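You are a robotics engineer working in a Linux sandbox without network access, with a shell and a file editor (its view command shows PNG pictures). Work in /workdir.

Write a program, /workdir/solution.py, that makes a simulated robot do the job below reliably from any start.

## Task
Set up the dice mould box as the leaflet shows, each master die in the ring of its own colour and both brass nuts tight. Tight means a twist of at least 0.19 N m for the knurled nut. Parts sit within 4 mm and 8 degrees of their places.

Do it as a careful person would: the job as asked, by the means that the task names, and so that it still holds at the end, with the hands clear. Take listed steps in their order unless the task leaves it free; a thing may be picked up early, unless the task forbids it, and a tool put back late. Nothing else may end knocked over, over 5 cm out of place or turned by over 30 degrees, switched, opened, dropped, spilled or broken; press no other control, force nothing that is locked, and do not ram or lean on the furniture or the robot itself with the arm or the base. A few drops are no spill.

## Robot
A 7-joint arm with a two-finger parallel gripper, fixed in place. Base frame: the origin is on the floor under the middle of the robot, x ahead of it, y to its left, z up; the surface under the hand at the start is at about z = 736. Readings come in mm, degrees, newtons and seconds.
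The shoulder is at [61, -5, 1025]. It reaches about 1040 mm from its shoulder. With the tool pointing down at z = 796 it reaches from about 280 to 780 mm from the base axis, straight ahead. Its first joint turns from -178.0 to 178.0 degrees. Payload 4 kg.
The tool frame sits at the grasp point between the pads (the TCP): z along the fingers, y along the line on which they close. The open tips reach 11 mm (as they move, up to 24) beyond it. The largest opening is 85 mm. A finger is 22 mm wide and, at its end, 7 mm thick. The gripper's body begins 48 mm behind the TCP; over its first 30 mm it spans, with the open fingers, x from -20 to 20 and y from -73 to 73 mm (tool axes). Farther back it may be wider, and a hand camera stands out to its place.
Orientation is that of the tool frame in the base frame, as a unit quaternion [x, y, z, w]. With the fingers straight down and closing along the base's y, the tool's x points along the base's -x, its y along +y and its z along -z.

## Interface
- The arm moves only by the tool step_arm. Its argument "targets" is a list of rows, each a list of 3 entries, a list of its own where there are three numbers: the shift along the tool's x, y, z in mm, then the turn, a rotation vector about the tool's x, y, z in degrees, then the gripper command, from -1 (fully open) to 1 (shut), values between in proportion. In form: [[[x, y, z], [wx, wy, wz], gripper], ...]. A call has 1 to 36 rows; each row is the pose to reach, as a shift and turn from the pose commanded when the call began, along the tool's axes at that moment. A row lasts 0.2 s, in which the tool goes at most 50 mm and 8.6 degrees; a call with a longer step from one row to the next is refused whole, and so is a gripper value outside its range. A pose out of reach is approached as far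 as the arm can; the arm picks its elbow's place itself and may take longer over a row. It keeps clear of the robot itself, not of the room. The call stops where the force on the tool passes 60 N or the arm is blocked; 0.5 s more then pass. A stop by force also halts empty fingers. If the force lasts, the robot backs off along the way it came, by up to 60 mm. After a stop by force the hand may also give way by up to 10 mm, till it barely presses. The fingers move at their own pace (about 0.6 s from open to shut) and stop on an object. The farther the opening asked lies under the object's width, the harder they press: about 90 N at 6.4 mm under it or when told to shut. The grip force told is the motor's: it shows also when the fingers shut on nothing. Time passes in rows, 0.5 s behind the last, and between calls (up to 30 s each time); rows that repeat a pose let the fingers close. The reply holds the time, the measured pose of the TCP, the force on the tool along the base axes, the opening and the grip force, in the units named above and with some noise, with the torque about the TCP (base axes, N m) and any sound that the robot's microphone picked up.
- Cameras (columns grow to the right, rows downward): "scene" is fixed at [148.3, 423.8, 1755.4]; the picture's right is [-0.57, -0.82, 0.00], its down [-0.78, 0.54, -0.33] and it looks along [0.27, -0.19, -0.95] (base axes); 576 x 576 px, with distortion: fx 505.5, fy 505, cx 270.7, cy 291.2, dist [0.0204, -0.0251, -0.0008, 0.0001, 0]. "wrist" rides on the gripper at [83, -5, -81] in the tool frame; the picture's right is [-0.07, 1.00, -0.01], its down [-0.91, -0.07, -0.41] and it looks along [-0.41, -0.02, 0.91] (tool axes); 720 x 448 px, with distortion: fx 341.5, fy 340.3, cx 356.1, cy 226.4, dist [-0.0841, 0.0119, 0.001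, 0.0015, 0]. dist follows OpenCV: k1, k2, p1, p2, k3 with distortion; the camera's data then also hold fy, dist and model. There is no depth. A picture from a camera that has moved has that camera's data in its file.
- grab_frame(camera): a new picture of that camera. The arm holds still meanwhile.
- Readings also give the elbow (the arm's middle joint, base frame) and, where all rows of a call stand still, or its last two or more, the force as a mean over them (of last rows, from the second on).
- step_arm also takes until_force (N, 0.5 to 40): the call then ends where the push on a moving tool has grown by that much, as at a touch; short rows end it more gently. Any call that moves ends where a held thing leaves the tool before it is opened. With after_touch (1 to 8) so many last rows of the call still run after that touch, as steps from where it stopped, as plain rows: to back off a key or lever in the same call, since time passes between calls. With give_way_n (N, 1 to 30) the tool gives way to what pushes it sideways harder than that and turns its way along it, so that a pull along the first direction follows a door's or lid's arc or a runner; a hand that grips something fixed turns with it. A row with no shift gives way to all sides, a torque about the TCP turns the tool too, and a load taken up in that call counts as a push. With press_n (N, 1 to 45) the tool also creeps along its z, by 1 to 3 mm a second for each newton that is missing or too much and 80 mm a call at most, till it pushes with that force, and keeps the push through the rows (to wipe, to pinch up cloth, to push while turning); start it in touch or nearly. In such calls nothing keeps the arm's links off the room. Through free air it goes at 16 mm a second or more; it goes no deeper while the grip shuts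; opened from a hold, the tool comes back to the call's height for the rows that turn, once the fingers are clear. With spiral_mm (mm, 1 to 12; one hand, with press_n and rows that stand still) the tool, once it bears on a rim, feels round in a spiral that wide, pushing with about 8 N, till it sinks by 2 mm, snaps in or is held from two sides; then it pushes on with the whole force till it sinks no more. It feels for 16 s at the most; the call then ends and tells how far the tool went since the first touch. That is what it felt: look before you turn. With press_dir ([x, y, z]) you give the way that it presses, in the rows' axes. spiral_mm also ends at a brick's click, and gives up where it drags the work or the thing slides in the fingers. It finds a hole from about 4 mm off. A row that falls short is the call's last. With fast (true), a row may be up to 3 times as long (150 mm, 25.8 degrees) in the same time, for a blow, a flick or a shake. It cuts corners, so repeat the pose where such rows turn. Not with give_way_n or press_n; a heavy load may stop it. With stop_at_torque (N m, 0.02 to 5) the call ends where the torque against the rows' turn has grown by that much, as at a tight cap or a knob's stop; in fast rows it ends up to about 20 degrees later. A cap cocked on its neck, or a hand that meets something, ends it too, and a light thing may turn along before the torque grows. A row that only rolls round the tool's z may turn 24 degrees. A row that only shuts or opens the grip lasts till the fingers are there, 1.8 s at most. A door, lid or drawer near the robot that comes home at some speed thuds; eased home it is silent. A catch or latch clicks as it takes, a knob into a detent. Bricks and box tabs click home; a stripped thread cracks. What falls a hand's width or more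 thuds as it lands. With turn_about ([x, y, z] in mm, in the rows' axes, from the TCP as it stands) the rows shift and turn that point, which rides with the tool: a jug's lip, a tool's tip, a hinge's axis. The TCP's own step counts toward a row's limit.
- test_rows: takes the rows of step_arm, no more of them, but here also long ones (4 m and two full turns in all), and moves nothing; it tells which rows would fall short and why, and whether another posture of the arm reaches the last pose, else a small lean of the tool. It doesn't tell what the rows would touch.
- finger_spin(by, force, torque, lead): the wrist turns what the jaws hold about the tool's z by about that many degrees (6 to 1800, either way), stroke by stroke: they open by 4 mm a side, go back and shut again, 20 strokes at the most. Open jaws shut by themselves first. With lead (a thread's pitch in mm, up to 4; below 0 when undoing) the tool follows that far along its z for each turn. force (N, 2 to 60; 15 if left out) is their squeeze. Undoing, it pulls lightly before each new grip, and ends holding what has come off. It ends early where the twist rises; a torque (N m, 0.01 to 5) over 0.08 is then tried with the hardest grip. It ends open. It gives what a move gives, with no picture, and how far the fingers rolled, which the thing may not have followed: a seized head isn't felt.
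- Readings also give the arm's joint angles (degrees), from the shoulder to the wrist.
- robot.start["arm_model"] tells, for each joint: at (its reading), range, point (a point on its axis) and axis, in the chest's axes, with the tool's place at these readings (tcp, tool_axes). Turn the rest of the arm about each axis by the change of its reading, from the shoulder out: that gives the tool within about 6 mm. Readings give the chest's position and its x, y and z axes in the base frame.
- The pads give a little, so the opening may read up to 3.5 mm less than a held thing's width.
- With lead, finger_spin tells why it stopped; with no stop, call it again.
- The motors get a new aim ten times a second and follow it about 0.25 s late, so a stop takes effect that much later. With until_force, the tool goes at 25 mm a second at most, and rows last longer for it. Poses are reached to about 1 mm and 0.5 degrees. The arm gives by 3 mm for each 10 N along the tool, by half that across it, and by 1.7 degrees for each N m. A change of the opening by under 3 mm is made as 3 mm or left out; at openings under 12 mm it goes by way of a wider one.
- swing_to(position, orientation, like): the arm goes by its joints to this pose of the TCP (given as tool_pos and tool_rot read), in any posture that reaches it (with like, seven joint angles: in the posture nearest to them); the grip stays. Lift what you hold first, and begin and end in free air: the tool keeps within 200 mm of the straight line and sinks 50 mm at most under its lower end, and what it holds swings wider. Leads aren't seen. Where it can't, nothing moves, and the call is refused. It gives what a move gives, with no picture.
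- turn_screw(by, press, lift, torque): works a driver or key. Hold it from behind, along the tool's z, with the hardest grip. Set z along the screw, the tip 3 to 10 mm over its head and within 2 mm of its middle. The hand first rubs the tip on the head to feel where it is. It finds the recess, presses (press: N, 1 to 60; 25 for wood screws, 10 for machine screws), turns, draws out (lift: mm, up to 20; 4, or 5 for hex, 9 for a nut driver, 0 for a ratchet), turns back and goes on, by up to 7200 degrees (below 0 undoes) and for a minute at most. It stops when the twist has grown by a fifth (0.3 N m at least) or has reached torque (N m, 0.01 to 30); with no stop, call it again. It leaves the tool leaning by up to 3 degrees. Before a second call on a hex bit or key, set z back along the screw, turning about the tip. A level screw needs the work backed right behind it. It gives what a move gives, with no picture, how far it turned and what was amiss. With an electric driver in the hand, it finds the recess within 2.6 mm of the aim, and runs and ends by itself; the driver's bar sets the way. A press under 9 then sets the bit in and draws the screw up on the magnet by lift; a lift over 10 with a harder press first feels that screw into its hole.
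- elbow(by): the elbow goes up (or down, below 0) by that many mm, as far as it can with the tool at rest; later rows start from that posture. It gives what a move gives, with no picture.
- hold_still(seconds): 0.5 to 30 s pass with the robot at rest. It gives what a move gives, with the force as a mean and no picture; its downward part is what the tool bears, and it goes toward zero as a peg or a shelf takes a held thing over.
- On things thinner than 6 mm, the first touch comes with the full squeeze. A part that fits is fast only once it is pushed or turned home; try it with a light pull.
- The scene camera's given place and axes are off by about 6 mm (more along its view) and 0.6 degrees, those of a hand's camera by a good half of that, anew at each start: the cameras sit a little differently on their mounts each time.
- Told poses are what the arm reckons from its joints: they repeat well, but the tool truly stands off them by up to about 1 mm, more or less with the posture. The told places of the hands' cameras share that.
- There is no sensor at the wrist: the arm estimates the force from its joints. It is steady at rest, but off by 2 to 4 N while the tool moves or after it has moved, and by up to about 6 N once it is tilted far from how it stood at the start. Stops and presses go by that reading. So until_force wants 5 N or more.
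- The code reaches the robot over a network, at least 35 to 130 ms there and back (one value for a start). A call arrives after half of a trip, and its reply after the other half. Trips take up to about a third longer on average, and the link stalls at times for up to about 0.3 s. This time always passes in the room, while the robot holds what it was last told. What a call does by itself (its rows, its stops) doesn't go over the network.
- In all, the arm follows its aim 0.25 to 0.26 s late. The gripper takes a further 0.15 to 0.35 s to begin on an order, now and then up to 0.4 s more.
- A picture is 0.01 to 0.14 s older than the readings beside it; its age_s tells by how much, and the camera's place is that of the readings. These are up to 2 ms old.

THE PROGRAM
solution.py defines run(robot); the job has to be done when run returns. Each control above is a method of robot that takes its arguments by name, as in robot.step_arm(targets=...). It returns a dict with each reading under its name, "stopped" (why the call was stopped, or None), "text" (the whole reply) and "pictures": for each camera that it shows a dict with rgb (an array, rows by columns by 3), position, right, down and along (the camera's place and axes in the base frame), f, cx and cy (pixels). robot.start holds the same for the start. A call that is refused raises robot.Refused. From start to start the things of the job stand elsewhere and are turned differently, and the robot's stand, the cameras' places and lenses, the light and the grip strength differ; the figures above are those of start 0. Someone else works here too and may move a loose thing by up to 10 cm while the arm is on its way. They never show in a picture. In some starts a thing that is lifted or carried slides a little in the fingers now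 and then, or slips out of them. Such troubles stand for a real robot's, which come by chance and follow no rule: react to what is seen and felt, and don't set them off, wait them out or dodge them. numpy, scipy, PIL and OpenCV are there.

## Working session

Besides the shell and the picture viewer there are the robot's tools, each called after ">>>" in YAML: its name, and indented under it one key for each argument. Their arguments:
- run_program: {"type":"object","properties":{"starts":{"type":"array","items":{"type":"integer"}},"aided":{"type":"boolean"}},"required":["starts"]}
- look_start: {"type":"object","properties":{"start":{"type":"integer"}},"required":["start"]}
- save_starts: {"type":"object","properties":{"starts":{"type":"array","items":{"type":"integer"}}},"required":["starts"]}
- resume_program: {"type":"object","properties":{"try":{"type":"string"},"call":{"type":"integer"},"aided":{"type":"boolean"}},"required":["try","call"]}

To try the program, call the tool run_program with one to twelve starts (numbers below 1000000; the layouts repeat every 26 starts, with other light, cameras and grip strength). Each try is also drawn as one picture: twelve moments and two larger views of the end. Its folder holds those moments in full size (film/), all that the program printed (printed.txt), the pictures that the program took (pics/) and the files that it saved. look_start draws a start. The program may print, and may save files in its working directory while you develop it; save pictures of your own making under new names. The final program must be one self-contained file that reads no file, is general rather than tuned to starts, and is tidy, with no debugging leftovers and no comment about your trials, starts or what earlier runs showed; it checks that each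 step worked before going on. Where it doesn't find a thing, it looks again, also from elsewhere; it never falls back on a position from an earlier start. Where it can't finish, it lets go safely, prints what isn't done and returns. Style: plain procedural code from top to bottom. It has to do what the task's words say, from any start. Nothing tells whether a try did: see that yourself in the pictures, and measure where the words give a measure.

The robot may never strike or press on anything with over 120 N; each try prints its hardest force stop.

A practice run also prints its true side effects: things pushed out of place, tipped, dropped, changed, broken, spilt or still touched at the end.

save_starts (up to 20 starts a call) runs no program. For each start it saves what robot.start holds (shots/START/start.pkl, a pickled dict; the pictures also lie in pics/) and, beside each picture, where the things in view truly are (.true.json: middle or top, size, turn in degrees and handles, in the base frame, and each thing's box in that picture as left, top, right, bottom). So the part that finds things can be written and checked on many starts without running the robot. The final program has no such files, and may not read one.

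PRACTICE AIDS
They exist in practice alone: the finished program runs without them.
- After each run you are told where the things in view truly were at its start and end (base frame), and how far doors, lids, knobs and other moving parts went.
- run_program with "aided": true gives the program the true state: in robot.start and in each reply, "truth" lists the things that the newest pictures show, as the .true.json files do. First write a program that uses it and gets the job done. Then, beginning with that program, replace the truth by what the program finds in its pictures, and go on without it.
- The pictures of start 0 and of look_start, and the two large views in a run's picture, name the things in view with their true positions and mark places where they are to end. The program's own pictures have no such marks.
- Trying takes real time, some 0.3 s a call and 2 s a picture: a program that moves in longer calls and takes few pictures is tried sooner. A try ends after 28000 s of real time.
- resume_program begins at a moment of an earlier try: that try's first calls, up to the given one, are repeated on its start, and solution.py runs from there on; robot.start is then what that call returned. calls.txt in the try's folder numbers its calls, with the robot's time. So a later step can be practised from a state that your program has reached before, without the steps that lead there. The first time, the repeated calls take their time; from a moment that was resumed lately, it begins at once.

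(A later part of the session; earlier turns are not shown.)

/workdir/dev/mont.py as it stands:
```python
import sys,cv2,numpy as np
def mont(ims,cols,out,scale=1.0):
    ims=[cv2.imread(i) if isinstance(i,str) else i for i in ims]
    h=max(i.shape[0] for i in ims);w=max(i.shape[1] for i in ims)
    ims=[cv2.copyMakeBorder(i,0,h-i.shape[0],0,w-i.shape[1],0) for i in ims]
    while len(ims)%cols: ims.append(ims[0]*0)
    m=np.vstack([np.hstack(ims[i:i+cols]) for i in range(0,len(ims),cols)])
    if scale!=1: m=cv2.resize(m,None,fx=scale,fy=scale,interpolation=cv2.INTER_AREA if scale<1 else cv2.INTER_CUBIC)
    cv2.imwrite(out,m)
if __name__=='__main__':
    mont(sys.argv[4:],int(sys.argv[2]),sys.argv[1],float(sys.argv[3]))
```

```bash
cd /workdir && ls -la . src dev runs && cat src/a_head.py src/b_motion.py
```

```text
.:
total 4516
drwxr-xr-x  9 agent agent    4096 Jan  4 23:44 .
drwxr-xr-x 22 root  root     4096 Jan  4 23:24 ..
drwxr-xr-x  2 agent agent    4096 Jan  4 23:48 __pycache__
drwxr-xr-x  2 agent agent    4096 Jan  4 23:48 dev
-rw-r--r--  1 agent agent  677900 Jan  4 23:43 m1.png
-rw-r--r--  1 agent agent  569724 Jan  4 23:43 m2.png
-rw-r--r--  1 agent agent 3294622 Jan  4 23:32 m3.png
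drwxr-xr-x  2 agent agent    4096 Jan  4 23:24 pics
drwxr-xr-x 10 agent agent    4096 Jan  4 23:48 runs
drwxr-xr-x 28 agent agent    4096 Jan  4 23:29 shots
-rw-r--r--  1 agent agent   35209 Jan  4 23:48 solution.py
drwxr-xr-x  2 agent agent    4096 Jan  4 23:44 src
drwxr-xr-x  3 agent agent    4096 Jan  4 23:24 start0

dev:
total 72
drwxr-xr-x 2 agent agent 4096 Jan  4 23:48 .
drwxr-xr-x 9 agent agent 4096 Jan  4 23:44 ..
-rw-r--r-- 1 agent agent 1699 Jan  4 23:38 a1.py
-rw-r--r-- 1 agent agent 1884 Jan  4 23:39 a2.py
-rw-r--r-- 1 agent agent 4369 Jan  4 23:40 a3.py
-rw-r--r-- 1 agent agent 1396 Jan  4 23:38 cam0.py
-rw-r--r-- 1 agent agent 1747 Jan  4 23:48 dbg.py
-rw-r--r-- 1 agent agent 2523 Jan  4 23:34 lib0.py
-rw-r--r-- 1 agent agent   95 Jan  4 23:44 mk.sh
-rw-r--r-- 1 agent agent  627 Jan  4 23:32 mont.py
-rw-r--r-- 1 agent agent 1407 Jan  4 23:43 off.py
-rw-r--r-- 1 agent agent  292 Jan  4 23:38 q0.pkl
-rw-r--r-- 1 agent agent 1389 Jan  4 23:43 t1.py
-rw-r--r-- 1 agent agent 2870 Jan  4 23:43 t2.py
-rw-r--r-- 1 agent agent 2109 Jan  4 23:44 x1.py
-rw-r--r-- 1 agent agent 4789 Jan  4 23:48 x2.py

runs:
total 40
drwxr-xr-x 10 agent agent 4096 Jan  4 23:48 .
drwxr-xr-x  9 agent agent 4096 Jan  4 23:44 ..
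drwxr-xr-x  3 agent agent 4096 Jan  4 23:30 003_start3
drwxr-xr-x  4 agent agent 4096 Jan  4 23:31 004_start0
drwxr-xr-x  4 agent agent 4096 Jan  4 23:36 005_start0
drwxr-xr-x  4 agent agent 4096 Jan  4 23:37 006_start0
drwxr-xr-x  4 agent agent 4096 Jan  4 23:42 007_start1
drwxr-xr-x  4 agent agent 4096 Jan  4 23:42 007_start2
drwxr-xr-x  4 agent agent 4096 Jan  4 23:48 008_start0
drwxr-xr-x  4 agent agent 4096 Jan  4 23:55 009_start0

src:
total 44
drwxr-xr-x 2 agent agent  4096 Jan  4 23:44 .
drwxr-xr-x 9 agent agent  4096 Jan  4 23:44 ..
-rw-r--r-- 1 agent agent  1758 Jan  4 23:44 a_head.py
-rw-r--r-- 1 agent agent  5335 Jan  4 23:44 b_motion.py
-rw-r--r-- 1 agent agent 14167 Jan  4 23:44 c_camera.py
-rw-r--r-- 1 agent agent  7413 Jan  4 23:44 d_find.py
"""Sets up the dice mould box: dice, register cones, walls, clamp frame, nuts.

Lengths are in mm and angles in degrees. The kit's measures are nominal; its
scale, all places and the hand camera's mounting error are measured on the spot.
"""
import cv2
import numpy as np
from scipy.ndimage import gaussian_filter1d
from scipy.optimize import least_squares, linear_sum_assignment
from scipy.spatial.transform import Rotation

UP = np.array([0.0, 0.0, 1.0])
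arm = {}   # the last reading, the commanded pose and opening, the arm's measures
kit = {}   # what is known of the things on the table

# Half lengths and half widths, and places on the plate.
PLATE = np.array([128.0, 68.0])
GROOVE = np.array([90.35, 52.4])
FRAME = np.array([126.0, 61.0])
WINDOW = np.array([84.0, 46.0])
RACK = np.array([102.3, 85.0])
SOCKETS = np.array([[36, 19], [0, 19], [-36, 19], [54, -20], [18, -20], [-18, -20], [-54, -20]], float)
CONE_HOLES = np.array([[77, 39], [-77, 39], [77, -39], [-77, -39]], float)
STUDS = np.array([[114, 0], [-114, 0]], float)
PLATE_THICKNESS, RACK_THICKNESS, FRAME_THICKNESS = 18.0, 16.0, 8.0
STUD_HEIGHT, WALL_HEIGHT, LUG_HEIGHT, LUG_OFFSET = 66.0, 56.0, 12.0, 54.0

# The round parts: hue range and least saturation; radius and height along the body that is gripped; whole height.
DICE = ("purple", "blue", "pink", "green", "yellow", "orange", "red")
HUES = {"purple": (248, 298, 0.3), "blue": (205, 246, 0.42), "pink": (300, 345, 0.22), "green": (72, 150, 0.3),
        "yellow": (36, 66, 0.45), "orange": (12, 35, 0.45), "red": (346, 371, 0.4), "nut": (34, 70, 0.4)}
PROFILES = {"die": ((11, 0), (11, 14)), "cone": ((6, 0), (6, 16), (3, 22)), "nut": ((14, 8), (14, 19))}
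HEIGHTS = {"die": 42.0, "cone": 22.0, "nut": 19.0}
CLEAR_HEIGHT = 150.0


# ---------------------------------------------------------------- the arm

def wrap(angle, period=360):
    return (angle + period / 2) % period - period / 2


def turn(rotvec):
    return cv2.Rodrigues(np.radians(np.asarray(rotvec, float)))[0]


def along(heading):
    return turn([0, 0, heading])[:, 0]


def hand(heading, tilt=0.0):
    """Tool axes with the camera on the side of heading and the fingers swung that way by tilt."""
    return turn([0, 0, heading]) @ turn([0, -tilt, 0]) @ np.diag([1.0, -1.0, -1.0])


def bearing(point):
    offset = np.asarray(point) - arm["shoulder"]
    return np.degrees(np.arctan2(offset[1], offset[0]))


def tool_pose():
    reading = arm["reading"]
    return np.array(reading["tool_pos"], float), Rotation.from_quat(reading["tool_rot"]).as_matrix()


def tip_reach(opening):
    """How far the finger tips stand beyond the TCP."""
    return np.sqrt(57.0 ** 2 - (opening / 2 - 6) ** 2) - 33


def learn_arm(start):
    model = start["arm_model"]
    points = np.array(model["point"]) + start["chest position"]
    chain = np.array([points[1], points[3], points[5], np.add(model["tcp"], start["chest position"])])
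    arm.update(reading=start, opening=85.0, mount_error=np.zeros(6), mount_doubt=6.0, balance=np.ones(3), hanging=0.0,
               limits=np.array(model["range"]),
               shoulder=np.r_[points[0, :2], points[1, 2]], links=np.linalg.norm(np.diff(chain, axis=0), axis=1))
    arm["aim"] = position, axes = tool_pose()
    picture = start["pictures"]["wrist"]
    arm["focal"] = picture["f"]
    arm["camera"] = axes.T @ (picture["position"] - position)
    arm["camera_axes"] = axes.T @ np.array([picture["right"], picture["down"], picture["along"]]).T


def posture(position, axes, spare=8):
    """Elbow-up joint angles for a tool pose, or None if it is out of easy reach."""
    upper, fore, palm = arm["links"]
    wrist = position - palm * axes[:, 2]
    offset = wrist - arm["shoulder"]
    span = np.linalg.norm(offset)
    if not abs(upper - fore) + spare < span < upper + fore - spare:
        return None
    elbow = np.arccos((span ** 2 - upper ** 2 - fore ** 2) / (2 * upper * fore))
    lean = np.arccos(offset[2] / span) - np.arctan2(fore * np.sin(elbow), upper + fore * np.cos(elbow))
    forearm = turn([0, 0, bearing(wrist)]) @ turn([0, np.degrees(lean + elbow), 0])
    rest = forearm.T @ axes @ turn([0, 0, 180])
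    joints = np.r_[bearing(wrist), np.degrees([lean, 0, elbow, -np.arctan2(rest[1, 2], rest[0, 2]),
                                               np.arccos(rest[2, 2]), -np.arctan2(rest[2, 1], -rest[2, 0])])]
    inside = (joints > arm["limits"][:, 0] + 4) & (joints < arm["limits"][:, 1] - 4)
    return joints if inside.all() and joints[5] > 12 and abs(joints[6]) < 160 else None


def follow(robot, poses, **options):
    """One step_arm call through poses given in the base frame; True if it ran to its last row."""
    position, axes = arm["aim"]
    grip = float(np.clip(1 - arm["opening"] / 42.5, -1, 1))
    rows = [[(axes.T @ (p - position)).tolist(), Rotation.from_matrix(axes.T @ r).as_rotvec(degrees=True).tolist(), grip]
            for p, r in poses]
    arm["reading"] = robot.step_arm(targets=rows, **options)
    arrived = not arm["reading"]["stopped"] and "press_n" not in options and "out of reach" not in arm["reading"]["text"]
    arm["aim"] = poses[-1] if arrived else tool_pose()
    return arrived


def glide(robot, position, axes=None, pace=30.0, **options):
    """Straight move, by pace mm a row."""
    origin, old_axes = arm["aim"]
    shift = np.asarray(position, float) - origin
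    twist = np.zeros(3) if axes is None else Rotation.from_matrix(old_axes.T @ axes).as_rotvec(degrees=True)
    count = int(max(np.linalg.norm(shift) / pace, np.linalg.norm(twist) / 8)) + 1
    poses = [(origin + shift * part, old_axes @ turn(twist * part)) for part in np.arange(1, count + 1) / count]
    return all(follow(robot, poses[first:first + 36], **options) for first in range(0, count, 36))


def set_jaws(robot, opening):
    arm["opening"] = opening
    follow(robot, [arm["aim"]])
    return arm["reading"]["gripper_width"]


def swing(robot, position, axes):
    """Move by the joints, into the elbow-up posture."""
    arm["reading"] = robot.swing_to(position=position.tolist(), orientation=Rotation.from_matrix(axes).as_quat().tolist(),
                                    like=posture(position, axes, 2).tolist())
    arrived = not arm["reading"]["stopped"]
    arm["aim"] = (position, axes) if arrived else tool_pose()
    return arrived


def travel(robot, position, axes):
    """Go up clear of everything on the table, across, and down to the pose."""
    level = kit["table"] + CLEAR_HEIGHT + arm["hanging"]
    start, old_axes = arm["aim"]
    if start[2] < level - 5:
        glide(robot, raised(start, old_axes, level))
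    swing(robot, raised(position, axes, level), axes)
    if position[2] < level:
        glide(robot, position, axes)


def raised(position, axes, level):
    """The place above position at that level, drawn in as far as the reach demands."""
    above = np.r_[position[:2], max(position[2], level)]
    inward = -along(bearing(position))
    return next((above + inward * shift for shift in range(0, 200, 5) if posture(above + inward * shift, axes) is not None), above)
```

```bash
cd /workdir && cat src/c_camera.py
```

```text
# ---------------------------------------------------------------- the hand camera

def snapshot(robot):
    picture = robot.grab_frame(camera="wrist")["pictures"]["wrist"]
    view = dict(picture, rgb=(picture["rgb"] * arm["balance"]).astype(np.float32))
    hidden = np.zeros(view["rgb"].shape[:2], np.uint8)
    position, axes = tool_pose()
    for low, high in hand_boxes(arm["reading"]["gripper_width"])[:6]:
        corners = box_corners(low - arm["mount_doubt"], high + arm["mount_doubt"]) @ axes.T + position
        cv2.fillConvexPoly(hidden, cv2.convexHull(project(view, corners).round().astype(np.int32)), 1)
    view["open"] = 1 - hidden.astype(np.float32)
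    return view


def camera_pose(view):
    axes = np.array([view["right"], view["down"], view["along"]]).T
    return view["position"] + axes @ arm["mount_error"][:3], axes @ turn(arm["mount_error"][3:])


def project(view, points):
    origin, axes = camera_pose(view)
    local = (points - origin) @ axes
    x, y = (np.clip(local[..., i] / np.maximum(local[..., 2], 1), -2, 2) for i in (0, 1))
    k1, k2, p1, p2, k3 = view["dist"]
    r2 = np.minimum(x * x + y * y, 2.5)
    gain = 1 + r2 * (k1 + r2 * (k2 + r2 * k3))
    return np.stack([view["f"] * (x * gain + 2 * p1 * x * y + p2 * (r2 + 2 * x * x)) + view["cx"],
                     view["fy"] * (y * gain + p1 * (r2 + 2 * y * y) + 2 * p2 * x * y) + view["cy"]], -1)


def unproject(view, pixels, height):
    """The points at this height that the pixels show."""
    lens = np.array([[view["f"], 0, view["cx"]], [0, view["fy"], view["cy"]], [0, 0, 1]])
    flat = cv2.undistortPoints(np.array(pixels, float).reshape(-1, 1, 2), lens, np.array(view["dist"], float))[:, 0]
    origin, axes = camera_pose(view)
    rays = np.c_[flat, np.ones(len(flat))] @ axes.T
    return origin + rays * (height - origin[2]) / np.minimum(rays[:, 2:], -0.05)


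def sample(image, pixels):
    pixels = pixels.astype(np.float32)
    return cv2.remap(image, pixels[..., 0], pixels[..., 1], cv2.INTER_LINEAR)


def viewpoint(target, distance, heading, pitch):
    """The tool pose from which the camera looks at target, pitch degrees off the vertical."""
    sight = arm["camera_axes"][:, 2]
    axes = hand(heading, pitch + np.degrees(np.arctan2(-sight[0], sight[2])))
    return target - axes @ (arm["camera"] + sight * distance), axes


def box_corners(low, high):
    return np.array([[x, y, z] for x in (low[0], high[0]) for y in (low[1], high[1]) for z in (low[2], high[2])], float)


def hand_boxes(opening):
    """Boxes round the fingers (the first six), the gripper's body and the camera, in tool axes."""
    tip, half = tip_reach(opening), opening / 2
    boxes = []
    for width, inner, outer, front, back in ((11, 0, 7.5, 0, 38), (8, 0, 14, 9, 46), (20, -4, 33, 46, 75)):
        boxes.append(([-width, half + inner, tip - back], [width, half + outer, tip - front]))
        boxes.append(([-width, -half - outer, tip - back], [width, -half - inner, tip - front]))
    boxes += [([-20, -73, -78], [20, 73, -48]), ([-48, -65, -260], [48, 65, -70]), ([40, -35, -150], [112, 35, -65])]
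    return np.array(boxes, float)


# ---------------------------------------------------------------- colours

def ramp(value, low, high):
    return np.clip((value - low) / (high - low), 0, 1).astype(np.float32)


def hsv(view):
    if "hsv" not in view:
        view["hsv"] = cv2.split(cv2.cvtColor(cv2.GaussianBlur(view["rgb"], (0, 0), 0.8), cv2.COLOR_RGB2HSV))
    return view["hsv"]


def hue_within(view, low, high, blur=3):
    return ramp(-abs(wrap(hsv(view)[0] - (low + high) / 2)), (low - high) / 2 - blur, (low - high) / 2 + blur)


def greyness(view):
    return view["rgb"].min(axis=2)


def warmth(view):
    return view["rgb"][..., 0] - view["rgb"][..., 1:].mean(axis=2)


def plate_colour(view):
    _, saturation, value = hsv(view)
    return ramp(-saturation, -0.16, -0.08) * ramp(value / kit["mat_value"], 0.8, 1.1)


def mat_colour(view):
    _, saturation, value = hsv(view)
    return hue_within(view, kit["mat_hue"] - 40, kit["mat_hue"] + 30) * ramp(saturation, 0.04, 0.08) * \
        ramp(value / kit["mat_value"], 0.15, 0.25)


def part_colour(view, kind):
    _, saturation, value = hsv(view)
    if kind == "cone":
        around = cv2.medianBlur(np.clip(value, 0, 255).astype(np.uint8), 61) + 1.0
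        return ramp(-value / around, -0.7, -0.5) * ramp(-saturation * value / around, -0.17, -0.1)
    if kind == "green":
        _, green, blue = cv2.split(cv2.GaussianBlur(view["rgb"], (0, 0), 0.8))
        return hue_within(view, 72, 150) * ramp((green - blue) / (green + 5) - kit["mat_tint"], 0.12, 0.26)
    low, high, pale = HUES[kind]
    return hue_within(view, low, high) * ramp(saturation, pale - 0.08, pale + 0.08)


def ring_colour(view):
    return ramp(hsv(view)[1], 0.12, 0.4)


def frame_colour(view):
    return hue_within(view, 8, 40) * ramp(hsv(view)[1], 0.55, 0.68)


def rack_colour(view):
    _, saturation, value = hsv(view)
    return hue_within(view, 5, 65) * ramp(saturation, 0.1, 0.18) * ramp(-saturation, -0.68, -0.58) * \
        ramp(value / kit["mat_value"], 0.9, 1.2)


# ---------------------------------------------------------------- fitting shapes to pictures
# A pose is [x, y, z, roll, pitch, yaw, scale].

def shape_of(kind):
    return "die" if kind in DICE else kind


def axes_of(pose):
    return turn([0, 0, pose[5]]) @ turn([pose[3], pose[4], 0])


def placed(pose, points):
    return np.asarray(points, float) * pose[6] @ axes_of(pose).T + pose[:3]


def top_view(views, colour, centre, half, cell):
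    """How much of a colour lies round centre, seen from above: 1 for all, -1 for none, 0 where unseen."""
    steps = np.arange(-half, half + cell / 2, cell)
    grid = np.stack([*np.meshgrid(steps, steps), np.zeros((len(steps), len(steps)))], -1) + centre
    total, seen = 0, 0
    for view in views:
        pixels = project(view, grid)
        total = total + sample((2 * colour(view) - 1) * view["open"], pixels)
        seen = seen + sample(view["open"], pixels)
    return grid, total / np.maximum(seen, 1)


def search(views, colour, pattern, size, centre, radius, cell, yaws, scales):
    """The pose within radius of centre at which a flat pattern agrees best, and that agreement."""
    rim = int(size / cell)
    grid, picture = top_view(views, colour, centre, radius + rim * cell, cell)
    x, y = np.meshgrid(np.arange(-rim, rim + 1) * cell, np.arange(-rim, rim + 1) * cell)
    best = (None, -1.0)
    for yaw in yaws:
        cos, sin, _ = along(yaw)
        for scale in scales:
            template = pattern((x * cos + y * sin) / scale, (y * cos - x * sin) / scale).astype(np.float32)
            _, score, _, (column, row) = cv2.minMaxLoc(cv2.matchTemplate(picture, template / abs(template).sum(), cv2.TM_CCORR))
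            if score > best[1]:
                best = np.r_[grid[row + rim, column + rim], 0, 0, yaw, scale], score
    return best


def within(x, y, half):
    return 1.0 * ((abs(x) < half[0]) & (abs(y) < half[1]))


def plate_pattern(x, y):
    groove = within(x, y, GROOVE + 3) - within(x, y, GROOVE - 3)
    return 2 * within(x, y, PLATE) - within(x, y, PLATE + 14) - 2 * groove - within(x, y, (70, 35))


def ring_pattern(x, y):
    off = abs(np.min([np.hypot(x - a, y - b) for a, b in SOCKETS], axis=0) - 13.4)
    return 1.0 * (off < 1.6) - 1.0 * ((off > 2.2) & (off < 3.8))


def frame_pattern(x, y):
    return 2 * (within(x, y, FRAME) - within(x, y, WINDOW)) - within(x, y, FRAME + 12) + within(x, y, WINDOW - 12)


def rack_pattern(x, y):
    return 2 * within(x, y, RACK) - within(x, y, RACK + 16) - 0.7 * within(x, y, RACK - 16)


def rectangle_edges(half, step=4.0):
    """Points along a rectangle and its outward normals, as rows of six."""
    rows = []
    for sign in (1, -1):
        rows += [[sign * half[0], y, 0, sign, 0, 0] for y in np.linspace(3 - half[1], half[1] - 3, int(2 * half[1] / step))]
        rows += [[x, sign * half[1], 0, 0, sign, 0] for x in np.linspace(3 - half[0], half[0] - 3, int(2 * half[0] / step))]
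    return np.array(rows, float)


def circle_edges(centre, radius, height=0.0, count=24):
    angles = np.arange(count) * 2 * np.pi / count
    normals = np.c_[np.cos(angles), np.sin(angles), np.zeros(count)]
    return np.c_[normals * radius + [centre[0], centre[1], height], normals]


def hollow(edges):
    return edges * [1, 1, 1, -1, -1, -1]


def slab_outline(view, pose, edges, thickness):
    """A slab's outline runs along its underside wherever the camera sees its side."""
    eye = (camera_pose(view)[0] - pose[:3]) @ axes_of(pose) / pose[6]
    facing = ((eye - edges[:, :3]) * edges[:, 3:]).sum(axis=1) > 0
    return edges - np.outer(facing, [0, 0, thickness, 0, 0, 0])


def plate_edges(view, pose):
    return np.vstack([rectangle_edges(PLATE), hollow(rectangle_edges(GROOVE + 2.75)), rectangle_edges(GROOVE - 2.75)] +
                     [hollow(circle_edges(socket, 14.9)) for socket in SOCKETS])


def frame_edges(view, pose):
    edges = np.vstack([rectangle_edges(FRAME, 3), hollow(rectangle_edges(WINDOW, 3))] +
                      [hollow(circle_edges(stud, 3.6, count=12)) for stud in STUDS])
    return slab_outline(view, pose, edges[abs(edges[:, 0]) > 38], FRAME_THICKNESS)


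def rack_edges(view, pose):
    return slab_outline(view, pose, rectangle_edges(RACK), RACK_THICKNESS)


def pad_edges():
    """The outline of the wide open pads in tool axes, as rows of point, normal and tangent."""
    return np.array([[-11, y, z, -1, 0, 0, 0, 0, 1] for y in (-42.9, 42.9) for z in np.linspace(-17, 7, 20)] +
                    [[x, y, 10.7, 0, 0, 1, 1, 0, 0] for y in (-42.9, 42.9) for x in np.linspace(-7, 7, 20)])


def hull_edges(view, pose, cloud, count=60):
    """The outline of a convex body, as rows of point, normal and tangent."""
    pixels = project(view, placed(pose, cloud)).astype(np.float32)
    ring = cv2.convexHull(pixels, returnPoints=False)[:, 0]
    ring = np.r_[ring, ring[0]]
    way = np.r_[0, np.cumsum(np.linalg.norm(np.diff(pixels[ring], axis=0), axis=1) + 1e-6)]
    stops = np.interp((np.arange(count) + 0.5) / count * way[-1], way, np.arange(len(ring)))
    sides = np.diff(cloud[ring], axis=0)[stops.astype(int)]
    points = cloud[ring][stops.astype(int)] + sides * (stops % 1)[:, None]
    return np.c_[points, points - cloud.mean(axis=0), sides]


def turned_body(profile):
    return np.vstack([circle_edges((0, 0), radius, height, 48)[:, :3] for radius, height in profile])


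def round_edges(view, pose, kind):
    """The outline of a cone, a nut's head or what a die leaves in view of its foot."""
    edges = hull_edges(view, pose, turned_body(PROFILES[shape_of(kind)]))
    if kind not in DICE:
        return edges
    sights = edges[:, :3] - (camera_pose(view)[0] - pose[:3]) @ axes_of(pose) / pose[6]
    off_head = np.linalg.norm(np.cross(sights, edges[:, :3] - [0, 0, 30]), axis=1) / np.linalg.norm(sights, axis=1)
    return edges[off_head >= min(12.5, np.quantile(off_head, 0.7))]


def find_edges(view, image, pose, edges, reach):
    """Where the image falls most steeply within reach pixels of each edge point."""
    pose = view.get("anchor", pose)
    tangents = np.cross(edges[:, 3:], UP) if edges.shape[1] == 6 else edges[:, 6:]
    pixels = project(view, placed(pose, edges[:, :3]))
    normals = (project(view, placed(pose, edges[:, :3] + 0.1 * tangents)) - pixels)[:, ::-1] * [1, -1]
    outward = project(view, placed(pose, edges[:, :3] + 0.1 * edges[:, 3:6])) - pixels
    normals *= (np.sign((normals * outward).sum(axis=1)) / (np.linalg.norm(normals, axis=1) + 1e-9))[:, None]
    steps = np.arange(-reach - 2, reach + 2.01, 0.25)
    probes = pixels[:, None] + normals[:, None] * steps[:, None]
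    aside = normals[:, None, ::-1] * [1, -1]
    profile = sum(sample(image, probes + aside * shift) for shift in (-1, 0, 1)) / 3
    fall = -4 * gaussian_filter1d(profile, 3, axis=1, order=1)
    index = np.arange(len(edges))
    peak = 8 + fall[:, 8:-8].argmax(axis=1)
    before, top, after = (fall[index, peak + shift] for shift in (-1, 0, 1))
    good = (top > before) & (top >= after) & (top > 2.0) & (sample(view["open"], probes)[index, peak] > 0.99)
    good &= ((probes[:, [0, -1]] > 1) & (probes[:, [0, -1]] < np.array(image.shape[::-1]) - 2)).all(axis=(1, 2))
    offset = steps[peak] + 0.125 * (after - before) / np.maximum(2 * top - before - after, 1e-6)
    visible = sample(view["open"], pixels[None])[0] > 0.99
    return edges[good, :3], (pixels + normals * offset[:, None])[good], normals[good], visible.sum()


def fit(views, shade, edges_of, guess, spread, reaches=(5, 3, 2), calibrate=False):
    """Refine a pose (and, to calibrate, the camera's mount) on the edges of shade(view).

    spread tells how far each value of the guess may be off; 0 fixes it.
    Returns the pose and the share of the visible outline that was found.
    """
    images = [shade(view) for view in views]
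    start = np.r_[guess, arm["mount_error"]]
    spread = np.r_[spread, np.array([5, 5, 5, 0.6, 0.6, 0.6]) * calibrate]
    free = np.eye(len(start))[spread > 0] * spread
    change = np.zeros(len(free))
    for reach in reaches:
        pose = (start + change @ free)[:7]
        found = [find_edges(view, image, pose, edges_of(view, pose), reach) for view, image in zip(views, images)]

        def misses(trial):
            values = start + trial @ free
            arm["mount_error"] = values[7:]
            return np.concatenate([((project(view, placed(view.get("anchor", values), points)) - pixels) * normals).sum(axis=1)
                                   for view, (points, pixels, normals, _) in zip(views, found)])

        for _ in range(6):
            miss = misses(change)
            slopes = np.array([misses(change + 0.01 * step) - miss for step in np.eye(len(free))]) / 0.01
            weighted = slopes / (1 + (miss / (0.25 * reach)) ** 2)
            change = change - np.linalg.solve(weighted @ slopes.T + np.eye(len(free)), weighted @ miss + change)
        share = (abs(misses(change)) < 1).sum() / max(sum(item[3] for item in found), 12)
    return (start + change @ free)[:7], share
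```

```bash
cd /workdir && cat src/d_find.py dev/mk.sh dev/dbg.py dev/off.py
```

```text
# ---------------------------------------------------------------- finding things

def look_round(robot, shift=0.0):
    """Pictures of the whole work area from high up."""
    views = []
    for side in (-39, -13, 13, 39):
        heading = bearing(kit["middle"]) + side + shift
        target = np.r_[(arm["shoulder"] + along(heading) * (560 + 3 * shift))[:2], kit["table"]]
        travel(robot, *viewpoint(target, 1.7 * arm["focal"], heading, 9))
        views.append(snapshot(robot))
    return views


def learn_light(views):
    """Balance the colours on the whitest things in view and note the mat's colour."""
    colours = np.concatenate([view["rgb"][::3, ::3].reshape(-1, 3) for view in views])
    white = np.median(colours[colours.min(axis=1) >= np.quantile(colours.min(axis=1), 0.98)], axis=0)
    arm["balance"] = white.mean() / white
    for view in views:
        view["rgb"] *= arm["balance"]
    colours *= arm["balance"]
    hue, saturation, value = cv2.cvtColor(colours[None], cv2.COLOR_RGB2HSV)[0].T
    mat = (hue > 95) & (hue < 205) & (saturation > 0.12)
    kit.update(mat_hue=np.median(hue[mat]), mat_value=np.median(value[mat]), mat_rgb=np.median(colours[mat], axis=0),
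               mat_tint=max(np.median(1 - colours[mat, 2] / colours[mat, 1]), 0.1))


def spot_parts(view):
    """The dice, cones and nuts that stand out from the mat in a picture, as (kind, foot point, fitness)."""
    mat, eye, scale = mat_colour(view), camera_pose(view)[0], kit["scale"]
    clear = cv2.erode(view["open"], np.ones((5, 5), np.uint8), borderValue=0)
    parts = []
    for colour in DICE + ("cone",):
        mask = (part_colour(view, "nut" if colour == "yellow" else colour) * view["open"] > 0.5).astype(np.uint8)
        mask = cv2.morphologyEx(mask, cv2.MORPH_OPEN, np.ones((3, 3), np.uint8))
        mask = cv2.morphologyEx(mask, cv2.MORPH_CLOSE, np.ones((5, 5), np.uint8))
        for contour in cv2.findContours(mask, cv2.RETR_EXTERNAL, cv2.CHAIN_APPROX_NONE)[0]:
            if len(contour) < 10 or not clear[contour[:, 0, 1], contour[:, 0, 0]].all():
                continue
            blob = cv2.fillConvexPoly(np.zeros_like(mask), cv2.convexHull(contour), 1)
            points = unproject(view, np.argwhere(blob)[:, ::-1], kit["table"] + HEIGHTS[shape_of(colour)] * scale * 0.45)
            middle = points.mean(axis=0)
            sight = (middle - eye) / np.linalg.norm(middle - eye)
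            _, width, length = 4 * np.sqrt(abs(np.linalg.eigvalsh(np.cov(np.cross(points, sight).T)))) / scale
            kind = "nut" if colour == "yellow" and width > 24.5 else colour
            usual = 2 * PROFILES[shape_of(kind)][0][0]
            border = cv2.dilate(blob, np.ones((13, 13), np.uint8)) > cv2.dilate(blob, np.ones((5, 5), np.uint8))
            on_mat = mat[border].mean()
            if 0.65 * usual < width < 1.35 * usual and length < usual + HEIGHTS[shape_of(kind)] and on_mat > 0.55:
                parts.append((kind, np.r_[middle[:2], kit["table"]], on_mat - abs(width / usual - 1) - sight[2]))
    return parts


def note_parts(views):
    """Bring the list of loose parts up to date with these pictures."""
    seen = sorted((part for view in views for part in spot_parts(view)), key=lambda part: -part[2])
    parts = []
    for kind, point, fitness in seen + kit["loose"]:
        if 200 < np.linalg.norm((point - arm["shoulder"])[:2]) < 1000 and \
                all(np.linalg.norm(point - other) > 18 for _, other, _ in parts):
            parts.append((kind, point, fitness))
    kit["loose"] = parts


def calibrate(views, rough):
    """Fit the plate and the camera's mount to pictures from several sides; None if they disagree."""
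    marks = np.c_[SOCKETS, np.zeros(len(SOCKETS))]
    seen = [project(view, placed(search([view], ring_colour, ring_pattern, 85, rough[:3], 25, 1, rough[5] + np.arange(-2, 3),
                                        rough[6] + np.arange(-0.06, 0.07, 0.015))[0], marks)) for view in views]

    def misses(values):
        arm["mount_error"] = np.r_[values[5:], 0, 0, 0]
        points = placed(np.r_[values[:3], 0, 0, values[3:5]], marks)
        return np.concatenate([(project(view, points) - pixels).ravel() for view, pixels in zip(views, seen)] + [values[5:] / 3])

    values = least_squares(misses, np.r_[rough[[0, 1, 2, 5, 6]], 0, 0, 0], loss="soft_l1").x
    right, down, sight = arm["camera_axes"].T
    pads = [dict(view, position=arm["camera"], right=right, down=down, along=sight, open=np.ones_like(view["open"]),
                 anchor=np.r_[np.zeros(6), 1]) for view in views]
    pose, share = fit(views + pads, lambda view: -view["rgb"][..., 1] if "anchor" in view else greyness(view),
                      lambda view, pose: pad_edges() if "anchor" in view else plate_edges(view, pose),
                      np.r_[values[:3], 0, 0, values[3:5]], [5, 5, 5, 0.1, 0.1, 2, 0.03], (6, 4, 2.5, 2), True)
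    return pose if share > 0.7 else None


def find_plate(robot, views):
    """Locate the plate, and on it the camera's mount, the kit's scale and the table's height."""
    rough, _ = search(views, plate_colour, plate_pattern, 170, kit["middle"] + UP * PLATE_THICKNESS, 550, 3,
                      range(0, 180, 4), (0.94, 1.0))
    close = []
    for side, pitch, distance in ((0, -12, 290), (-110, -4, 210), (-50, -28, 230), (60, 6, 230), (130, -24, 210)):
        pose = viewpoint(rough[:3], distance * arm["focal"] / 350, bearing(rough[:3]) + side, pitch)
        if posture(*pose) is None:
            continue
        travel(robot, *pose)
        close.append(snapshot(robot))
        if len(close) == 1:
            rough, _ = search(close, ring_colour, ring_pattern, 85, rough[:3], 120, 1.2,
                              rough[5] + np.r_[-6:7:2, 174:187:2], np.arange(0.85, 1.12, 0.03))
    pose = calibrate(close, rough) if len(close) > 2 else None
    if pose is None:
        return False
    kit.update(plate=pose, scale=pose[6], table=pose[2] - PLATE_THICKNESS * pose[6], rings=ring_colours(close, pose))
    arm["mount_doubt"] = 1.0
    return True


def ring_colours(views, pose):
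    """The colour of the ring round each socket."""
    rings = np.array([placed(pose, circle_edges(socket, 13.4)[:, :3]) for socket in SOCKETS])
    colours = np.median(np.hstack([sample(view["rgb"], project(view, rings)) for view in views]), axis=1)
    hues = cv2.cvtColor(colours[None], cv2.COLOR_RGB2HSV)[0, :, :1]
    _, order = linear_sum_assignment(wrap(hues - [np.mean(HUES[colour][:2]) for colour in DICE]) ** 2)
    return [DICE[index] for index in order]


def contrast(view, kind, pose, backdrop):
    """A picture in which this part is light and the backdrop, lit or shaded, is dark."""
    if kind == "cone":
        return -view["rgb"][..., 1]
    inner = turned_body([(0.6 * radius, height) for radius, height in PROFILES[shape_of(kind)]])
    colour = np.median(sample(view["rgb"], project(view, placed(pose, inner))[None])[0], axis=0)
    weights = colour - backdrop * (colour @ backdrop) / (backdrop @ backdrop)
    return view["rgb"] @ (1.5 * weights / (np.linalg.norm(weights) + 1e-6)).astype(np.float32)


def fit_standing(views, kind, point):
    guess = np.r_[point, 0, 0, 0, kit["scale"]]
    return fit(views, lambda view: contrast(view, kind, guess, kit["mat_rgb"]),
               lambda view, pose: round_edges(view, pose, kind), guess, [3, 3, 0.3, 0, 0, 0, 0], (7, 4, 2))
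cd /workdir; cat src/[a-y]_*.py $1 dev/dbg.py > solution.py; python3 -m py_compile solution.py


# ---- development wrapper: logs calls and pictures
import pickle,time,traceback
np.set_printoptions(precision=2,suppress=True,linewidth=170)
LOG=[];OUT=[]
def say(*a): OUT.append(' '.join(str(x) for x in a))
def ht(R): return np.degrees([np.arctan2(R[0,1],-R[1,1]),np.arctan2(R[2,0],-R[2,2]),R[2,1]])
class Spy:
    def __init__(s,r): s.r=r;s.start=r.start;s.Refused=r.Refused;s.n=0
    def __getattr__(s,name):
        def call(**k):
            r=getattr(s.r,name)(**k);s.n+=1
            st='/'.join(f.name for f in traceback.extract_stack()[:-1] if f.name in globals() and f.name not in('run','main','follow','swing','snapshot','job'))
            if name=='grab_frame':
                import copy
                LOG.append((st,r,arm['reading'],copy.deepcopy({a:b for a,b in arm.items() if a!='reading'}),copy.deepcopy(kit),s.n));say(s.n,'PIC',len(LOG)-1,st)
            elif 'tool_pos' in r:
                R=Rotation.from_quat(r['tool_rot']).as_matrix()
                extra=[l for l in r['text'].split('\n') if l.split(':')[0] not in ('clock','tool_pos','tool_rot','force','torque','gripper_width','grip_force','joint angles','elbow','chest position','chest axes','truth','mean force') and not l.startswith('joints allow')]
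                say(s.n,name[:5],st,{a:b for a,b in k.items() if a not in('targets','position','orientation','like')} or '','t',r['clock'],'p',*r['tool_pos'],'h',*ht(R).round(1),'F',*r['force'],'T',*r['torque'],'w',r['gripper_width'],r['grip_force'],*extra)
            return r
        return call
job=run
def run(robot):
    t=time.time()
    try: job(Spy(robot))
    finally:
        pickle.dump(LOG,open('log.pkl','wb'));open('trace.txt','w').write('\n'.join(OUT)+'\n');print('real',round(time.time()-t))
# offline helpers: loads the sources, replays logged pictures
import glob,pickle,sys,json,time
sys.path.insert(0,'/workdir/dev')
from mont import mont
for f in sorted(glob.glob('/workdir/src/[a-y]_*.py')): exec(compile(open(f).read(),f,'exec'))
np.set_printoptions(precision=2,suppress=True,linewidth=170)
class Fake:
    def __init__(s,r): s.r=r
    def grab_frame(s,camera): return s.r
def load(run): return pickle.load(open(f'/workdir/runs/{run}/log.pkl','rb'))
def mk(entry):
    arm['reading']=entry[2];return snapshot(Fake(entry[1]))
def begin(n): kit.clear();learn_arm(pickle.load(open(f'/workdir/shots/{n}/start.pkl','rb')))
def truth(n): return json.load(open(f'/workdir/shots/{n}/pics/000_scene.true.json'))['things']
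def bgr(v): return np.clip(v['rgb'][...,::-1],0,255).astype(np.uint8).copy()
def grey(a): return cv2.cvtColor(np.clip(a*255,0,255).astype(np.uint8),cv2.COLOR_GRAY2BGR)
def dots(im,uv,c=(0,255,255),r=0):
    for p in np.reshape(uv,(-1,2)): cv2.circle(im,tuple(np.round(p).astype(int).tolist()),r,c,-1)
    return im
def crop(v,P,pad=14,size=300,img=None):
    uv=project(v,P);a=np.clip(uv.min(0)-pad,0,[700,430]).astype(int);b=np.clip(uv.max(0)+pad,a+10,[720,448]).astype(int)
    z=size/max(b-a)
    im=cv2.resize((bgr(v) if img is None else img)[a[1]:b[1],a[0]:b[0]],None,fx=z,fy=z,interpolation=cv2.INTER_CUBIC)
    return dots(im,(uv-a+.5)*z-.5,(255,255,255),1 if z>2 else 0)
```

```bash
cd /workdir && cat dev/x1.py dev/x2.py dev/mont.py
```

```text
def run(robot):
    learn_arm(robot.start)
    c=robot.start['pictures']['scene']
    kit.update(table=740.,scale=.97,loose=[],middle=c['position']+c['along']*(740-c['position'][2])/c['along'][2])
    V=look_round(robot);learn_light(V)
    find_plate(robot,V);note_parts(V)
    say(kit['plate'],arm['mount_error'],kit['rings'])
    for p in kit['loose']: say(*p)
    s=kit['scale']
    def near(kind): return min((p for p in kit['loose'] if p[0]==kind),key=lambda p:np.linalg.norm(p[1][:2]))
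    for kind,spot,mode in [('blue',SOCKETS[1],'force'),('green',SOCKETS[3],'spiral'),('orange',SOCKETS[5],'off'),('cone',CONE_HOLES[0],'spiral'),('cone',CONE_HOLES[1],'off')]:
        P=near(kind)[1];R=hand(bearing(P));w=2*PROFILES[shape_of(kind)][0][0]*s
        set_jaws(robot,w+14)
        travel(robot,P+UP*130+R@[-70,60,0],R);a=snapshot(robot)
        glide(robot,P+UP*80);b=snapshot(robot)
        pose,share=fit_standing([a,b],kind,P);say(kind,P,pose,share,fit_standing([a],kind,P),fit_standing([b],kind,P))
        kit['loose']=[p for p in kit['loose'] if p[1] is not P]
        h=8+23
        glide(robot,pose[:3]+UP*h,pace=15);snapshot(robot);say('off',R.T@(pose[:3]-tool_pose()[0]))
        held=R.T@(pose[:3]-tool_pose()[0]);held[1]=0
        set_jaws(robot,w-3);snapshot(robot)
        T=placed(kit['plate'],np.r_[spot,0]);R=hand(kit['plate'][5])
        travel(robot,T+UP*15-R@held,R);v=snapshot(robot)
        pl,share=fit([v],greyness,plate_edges,kit['plate'],[3,3,1,0,0,1,0],(6,3,2));say(pl-kit['plate'],share)
        T=placed(pl,np.r_[spot,0])+(np.array([1.,1,0]) if mode=='off' else 0);say('target',T-R@held)
        glide(robot,T+UP*2-R@held,pace=8)
        if mode=='force':
            glide(robot,T-UP*8-R@held,pace=1,until_force=6);snapshot(robot)
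            follow(robot,[arm['aim']]*5,press_n=10)
        else:
            follow(robot,[arm['aim']]*5,press_n=10,spiral_mm=3)
        snapshot(robot)
        set_jaws(robot,w+6);glide(robot,arm['aim'][0]+UP*60);v=snapshot(robot)
        pl,share=fit([v],greyness,plate_edges,kit['plate'],[3,3,1,0,0,1,0],(6,3,2));say(pl-kit['plate'],share)
def run(robot):
    learn_arm(robot.start)
    c=robot.start['pictures']['scene']
    kit.update(table=740.,scale=.97,loose=[],middle=c['position']+c['along']*(740-c['position'][2])/c['along'][2])
    V=look_round(robot);learn_light(V)
    find_plate(robot,V);note_parts(V);s=kit['scale']
    def replate(v):
        pl,share=fit([v],greyness,plate_edges,kit['plate'],[3,3,.5,0,0,1,0],(6,3,2));say('plate',(pl-kit['plate'])[[0,1,2,5]],round(share,2));kit['plate'][[0,1,5]]=pl[[0,1,5]];return pl
    def hold(P,A):
        p,R=tool_pose();return R.T@(P-p),R.T@A
    def toolfor(P,A,held):
        R=A@held[1].T;return P-R@held[0],R
    def seat(p,R,depth):
        say('target',p,ht(R))
        glide(robot,p+UP*2,R,pace=8)
        glide(robot,p-UP*(depth+4),pace=1,until_force=6)
        d=p[2]-tool_pose()[0][2];say('depth',d)
        if d<2.5:
            follow(robot,[arm['aim']]*5,press_n=10,spiral_mm=2);say('depth',p[2]-tool_pose()[0][2])
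        snapshot(robot)
    rack,sc=search(V,rack_colour,rack_pattern,170,kit['middle']+UP*16,550,3,range(0,180,4),[s])
    frame,sc=search(V,frame_colour,frame_pattern,170,kit['middle']+UP*8,550,3,range(0,180,4),[s])
    rack[2]=kit['table']+16*s;frame[2]=kit['table']+8*s;rack[5]-=180
    travel(robot,*viewpoint(rack[:3],300,bearing(rack[:3]),0));v=snapshot(robot)
    rack,sc=search([v],rack_colour,rack_pattern,170,rack[:3],20,1,rack[5]+np.arange(-5,6),[s])
    rack,share=fit([v],warmth,rack_edges,rack,[3,3,.3,0,0,2,0],(6,3,2));say('rack',rack,sc,share)
    for slot,spot,yaw in [(2,(0,GROOVE[1]),0),(3,(0,-GROOVE[1]),0),(0,(GROOVE[0],0),90),(1,(-GROOVE[0],0),90)]:
        P=placed(rack,[0,(slot-1.5)*42,-12]);R=hand(rack[5]+180)
        set_jaws(robot,22);travel(robot,P+UP*100,R);v=snapshot(robot)
        r2,share=fit([v],warmth,rack_edges,rack,[1,1,.3,0,0,.3,0],(4,2));say('rack',r2-rack,share)
        glide(robot,P+UP*56,pace=15);set_jaws(robot,0)
        held=hold(P,np.eye(3));held[0][1]=0;held=(held[0],np.diag([1.,-1,-1]));say(held[0])
        glide(robot,P+UP*76,pace=5)
        arm['hanging']=35
        p,R=toolfor(placed(kit['plate'],np.r_[spot,0]),turn([0,0,kit['plate'][5]+yaw]),held)
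        travel(robot,p+UP*12,R);pl=replate(snapshot(robot))
        p,R=toolfor(placed(pl,np.r_[spot,0]),turn([0,0,pl[5]+yaw]),held)
        seat(p,R,6)
        set_jaws(robot,16);glide(robot,arm['aim'][0]+UP*60);replate(snapshot(robot))
    set_jaws(robot,30)
    travel(robot,*viewpoint(frame[:3],260,bearing(frame[:3]),0));v=snapshot(robot)
    frame,sc=search([v],frame_colour,frame_pattern,170,frame[:3],120,1.2,frame[5]+np.arange(-5,6),[s])
    frame,share=fit([v],warmth,frame_edges,frame,[3,3,.3,0,0,2,0],(6,3,2));say('frame',frame,sc,share)
    P=placed(frame,[0,LUG_OFFSET,0]);R=hand(frame[5])
    travel(robot,P+UP*90,R);v=snapshot(robot)
    frame,share=fit([v],warmth,frame_edges,frame,[3,3,.3,0,0,2,0],(6,3,2));say('frame',frame,sc,share)
    P=placed(frame,[0,LUG_OFFSET,0])
    glide(robot,P+UP*25,pace=15);set_jaws(robot,0)
    held=hold(frame[:3],axes_of(frame));say(held[0])
    def inhand(held):
        v=snapshot(robot);p,R=tool_pose();A=R@held[1];yaw=np.degrees(np.arctan2(A[1,0],A[0,0]))
        g=np.r_[p+R@held[0],Rotation.from_matrix(turn([0,0,-yaw])@A).as_rotvec(degrees=True)[:2],yaw,s]
        f,share=fit([v],warmth,frame_edges,g,[2,2,3,3,3,1,0],(12,8,5,3,2));say('inhand',f-g,share)
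        return hold(f[:3],axes_of(f)),v
    glide(robot,P+UP*60,pace=8);held,v=inhand(held)
    p,R=toolfor(placed(kit['plate'],[0,0,66]),turn([0,0,kit['plate'][5]]),held)
    travel(robot,p+UP*12,R);held,v=inhand(held);pl=replate(v)
    p,R=toolfor(placed(pl,[0,0,66]),turn([0,0,pl[5]]),held)
    seat(p,R,16)
    set_jaws(robot,30);glide(robot,arm['aim'][0]+UP*60);replate(snapshot(robot))
    for stud,(_,P,_) in zip(STUDS,[p for p in kit['loose'] if p[0]=='nut']):
        R=hand(bearing(P));set_jaws(robot,42);arm['hanging']=0
        travel(robot,P+UP*65,R);b=snapshot(robot)
        pose,share=fit_standing([b],'nut',P);say('nut',P,pose,share)
        glide(robot,pose[:3]+UP*29,pace=15);snapshot(robot);set_jaws(robot,24)
        held=hold(pose[:3],np.eye(3))[0];held[1]=0
        T=placed(kit['plate'],np.r_[stud,66]);R=hand(bearing(T))
        travel(robot,T+UP*8-R@held,R);pl=replate(snapshot(robot))
        T=placed(pl,np.r_[stud,66]);p=T-R@held;say('target',p)
        glide(robot,p+UP*2,R,pace=8);glide(robot,p-UP*10,pace=1,until_force=5);snapshot(robot)
        for i in range(3):
            arm['reading']=robot.finger_spin(by=1800,force=20,torque=0.25,lead=1);arm['aim']=tool_pose();arm['opening']=arm['reading']['gripper_width']
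            replate(snapshot(robot))
            if arm['reading']['stopped']: break
        set_jaws(robot,42);glide(robot,arm['aim'][0]+UP*60);replate(snapshot(robot))
import sys,cv2,numpy as np
def mont(ims,cols,out,scale=1.0):
    ims=[cv2.imread(i) if isinstance(i,str) else i for i in ims]
    h=max(i.shape[0] for i in ims);w=max(i.shape[1] for i in ims)
    ims=[cv2.copyMakeBorder(i,0,h-i.shape[0],0,w-i.shape[1],0) for i in ims]
    while len(ims)%cols: ims.append(ims[0]*0)
    m=np.vstack([np.hstack(ims[i:i+cols]) for i in range(0,len(ims),cols)])
    if scale!=1: m=cv2.resize(m,None,fx=scale,fy=scale,interpolation=cv2.INTER_AREA if scale<1 else cv2.INTER_CUBIC)
    cv2.imwrite(out,m)
if __name__=='__main__':
    mont(sys.argv[4:],int(sys.argv[2]),sys.argv[1],float(sys.argv[3]))
```

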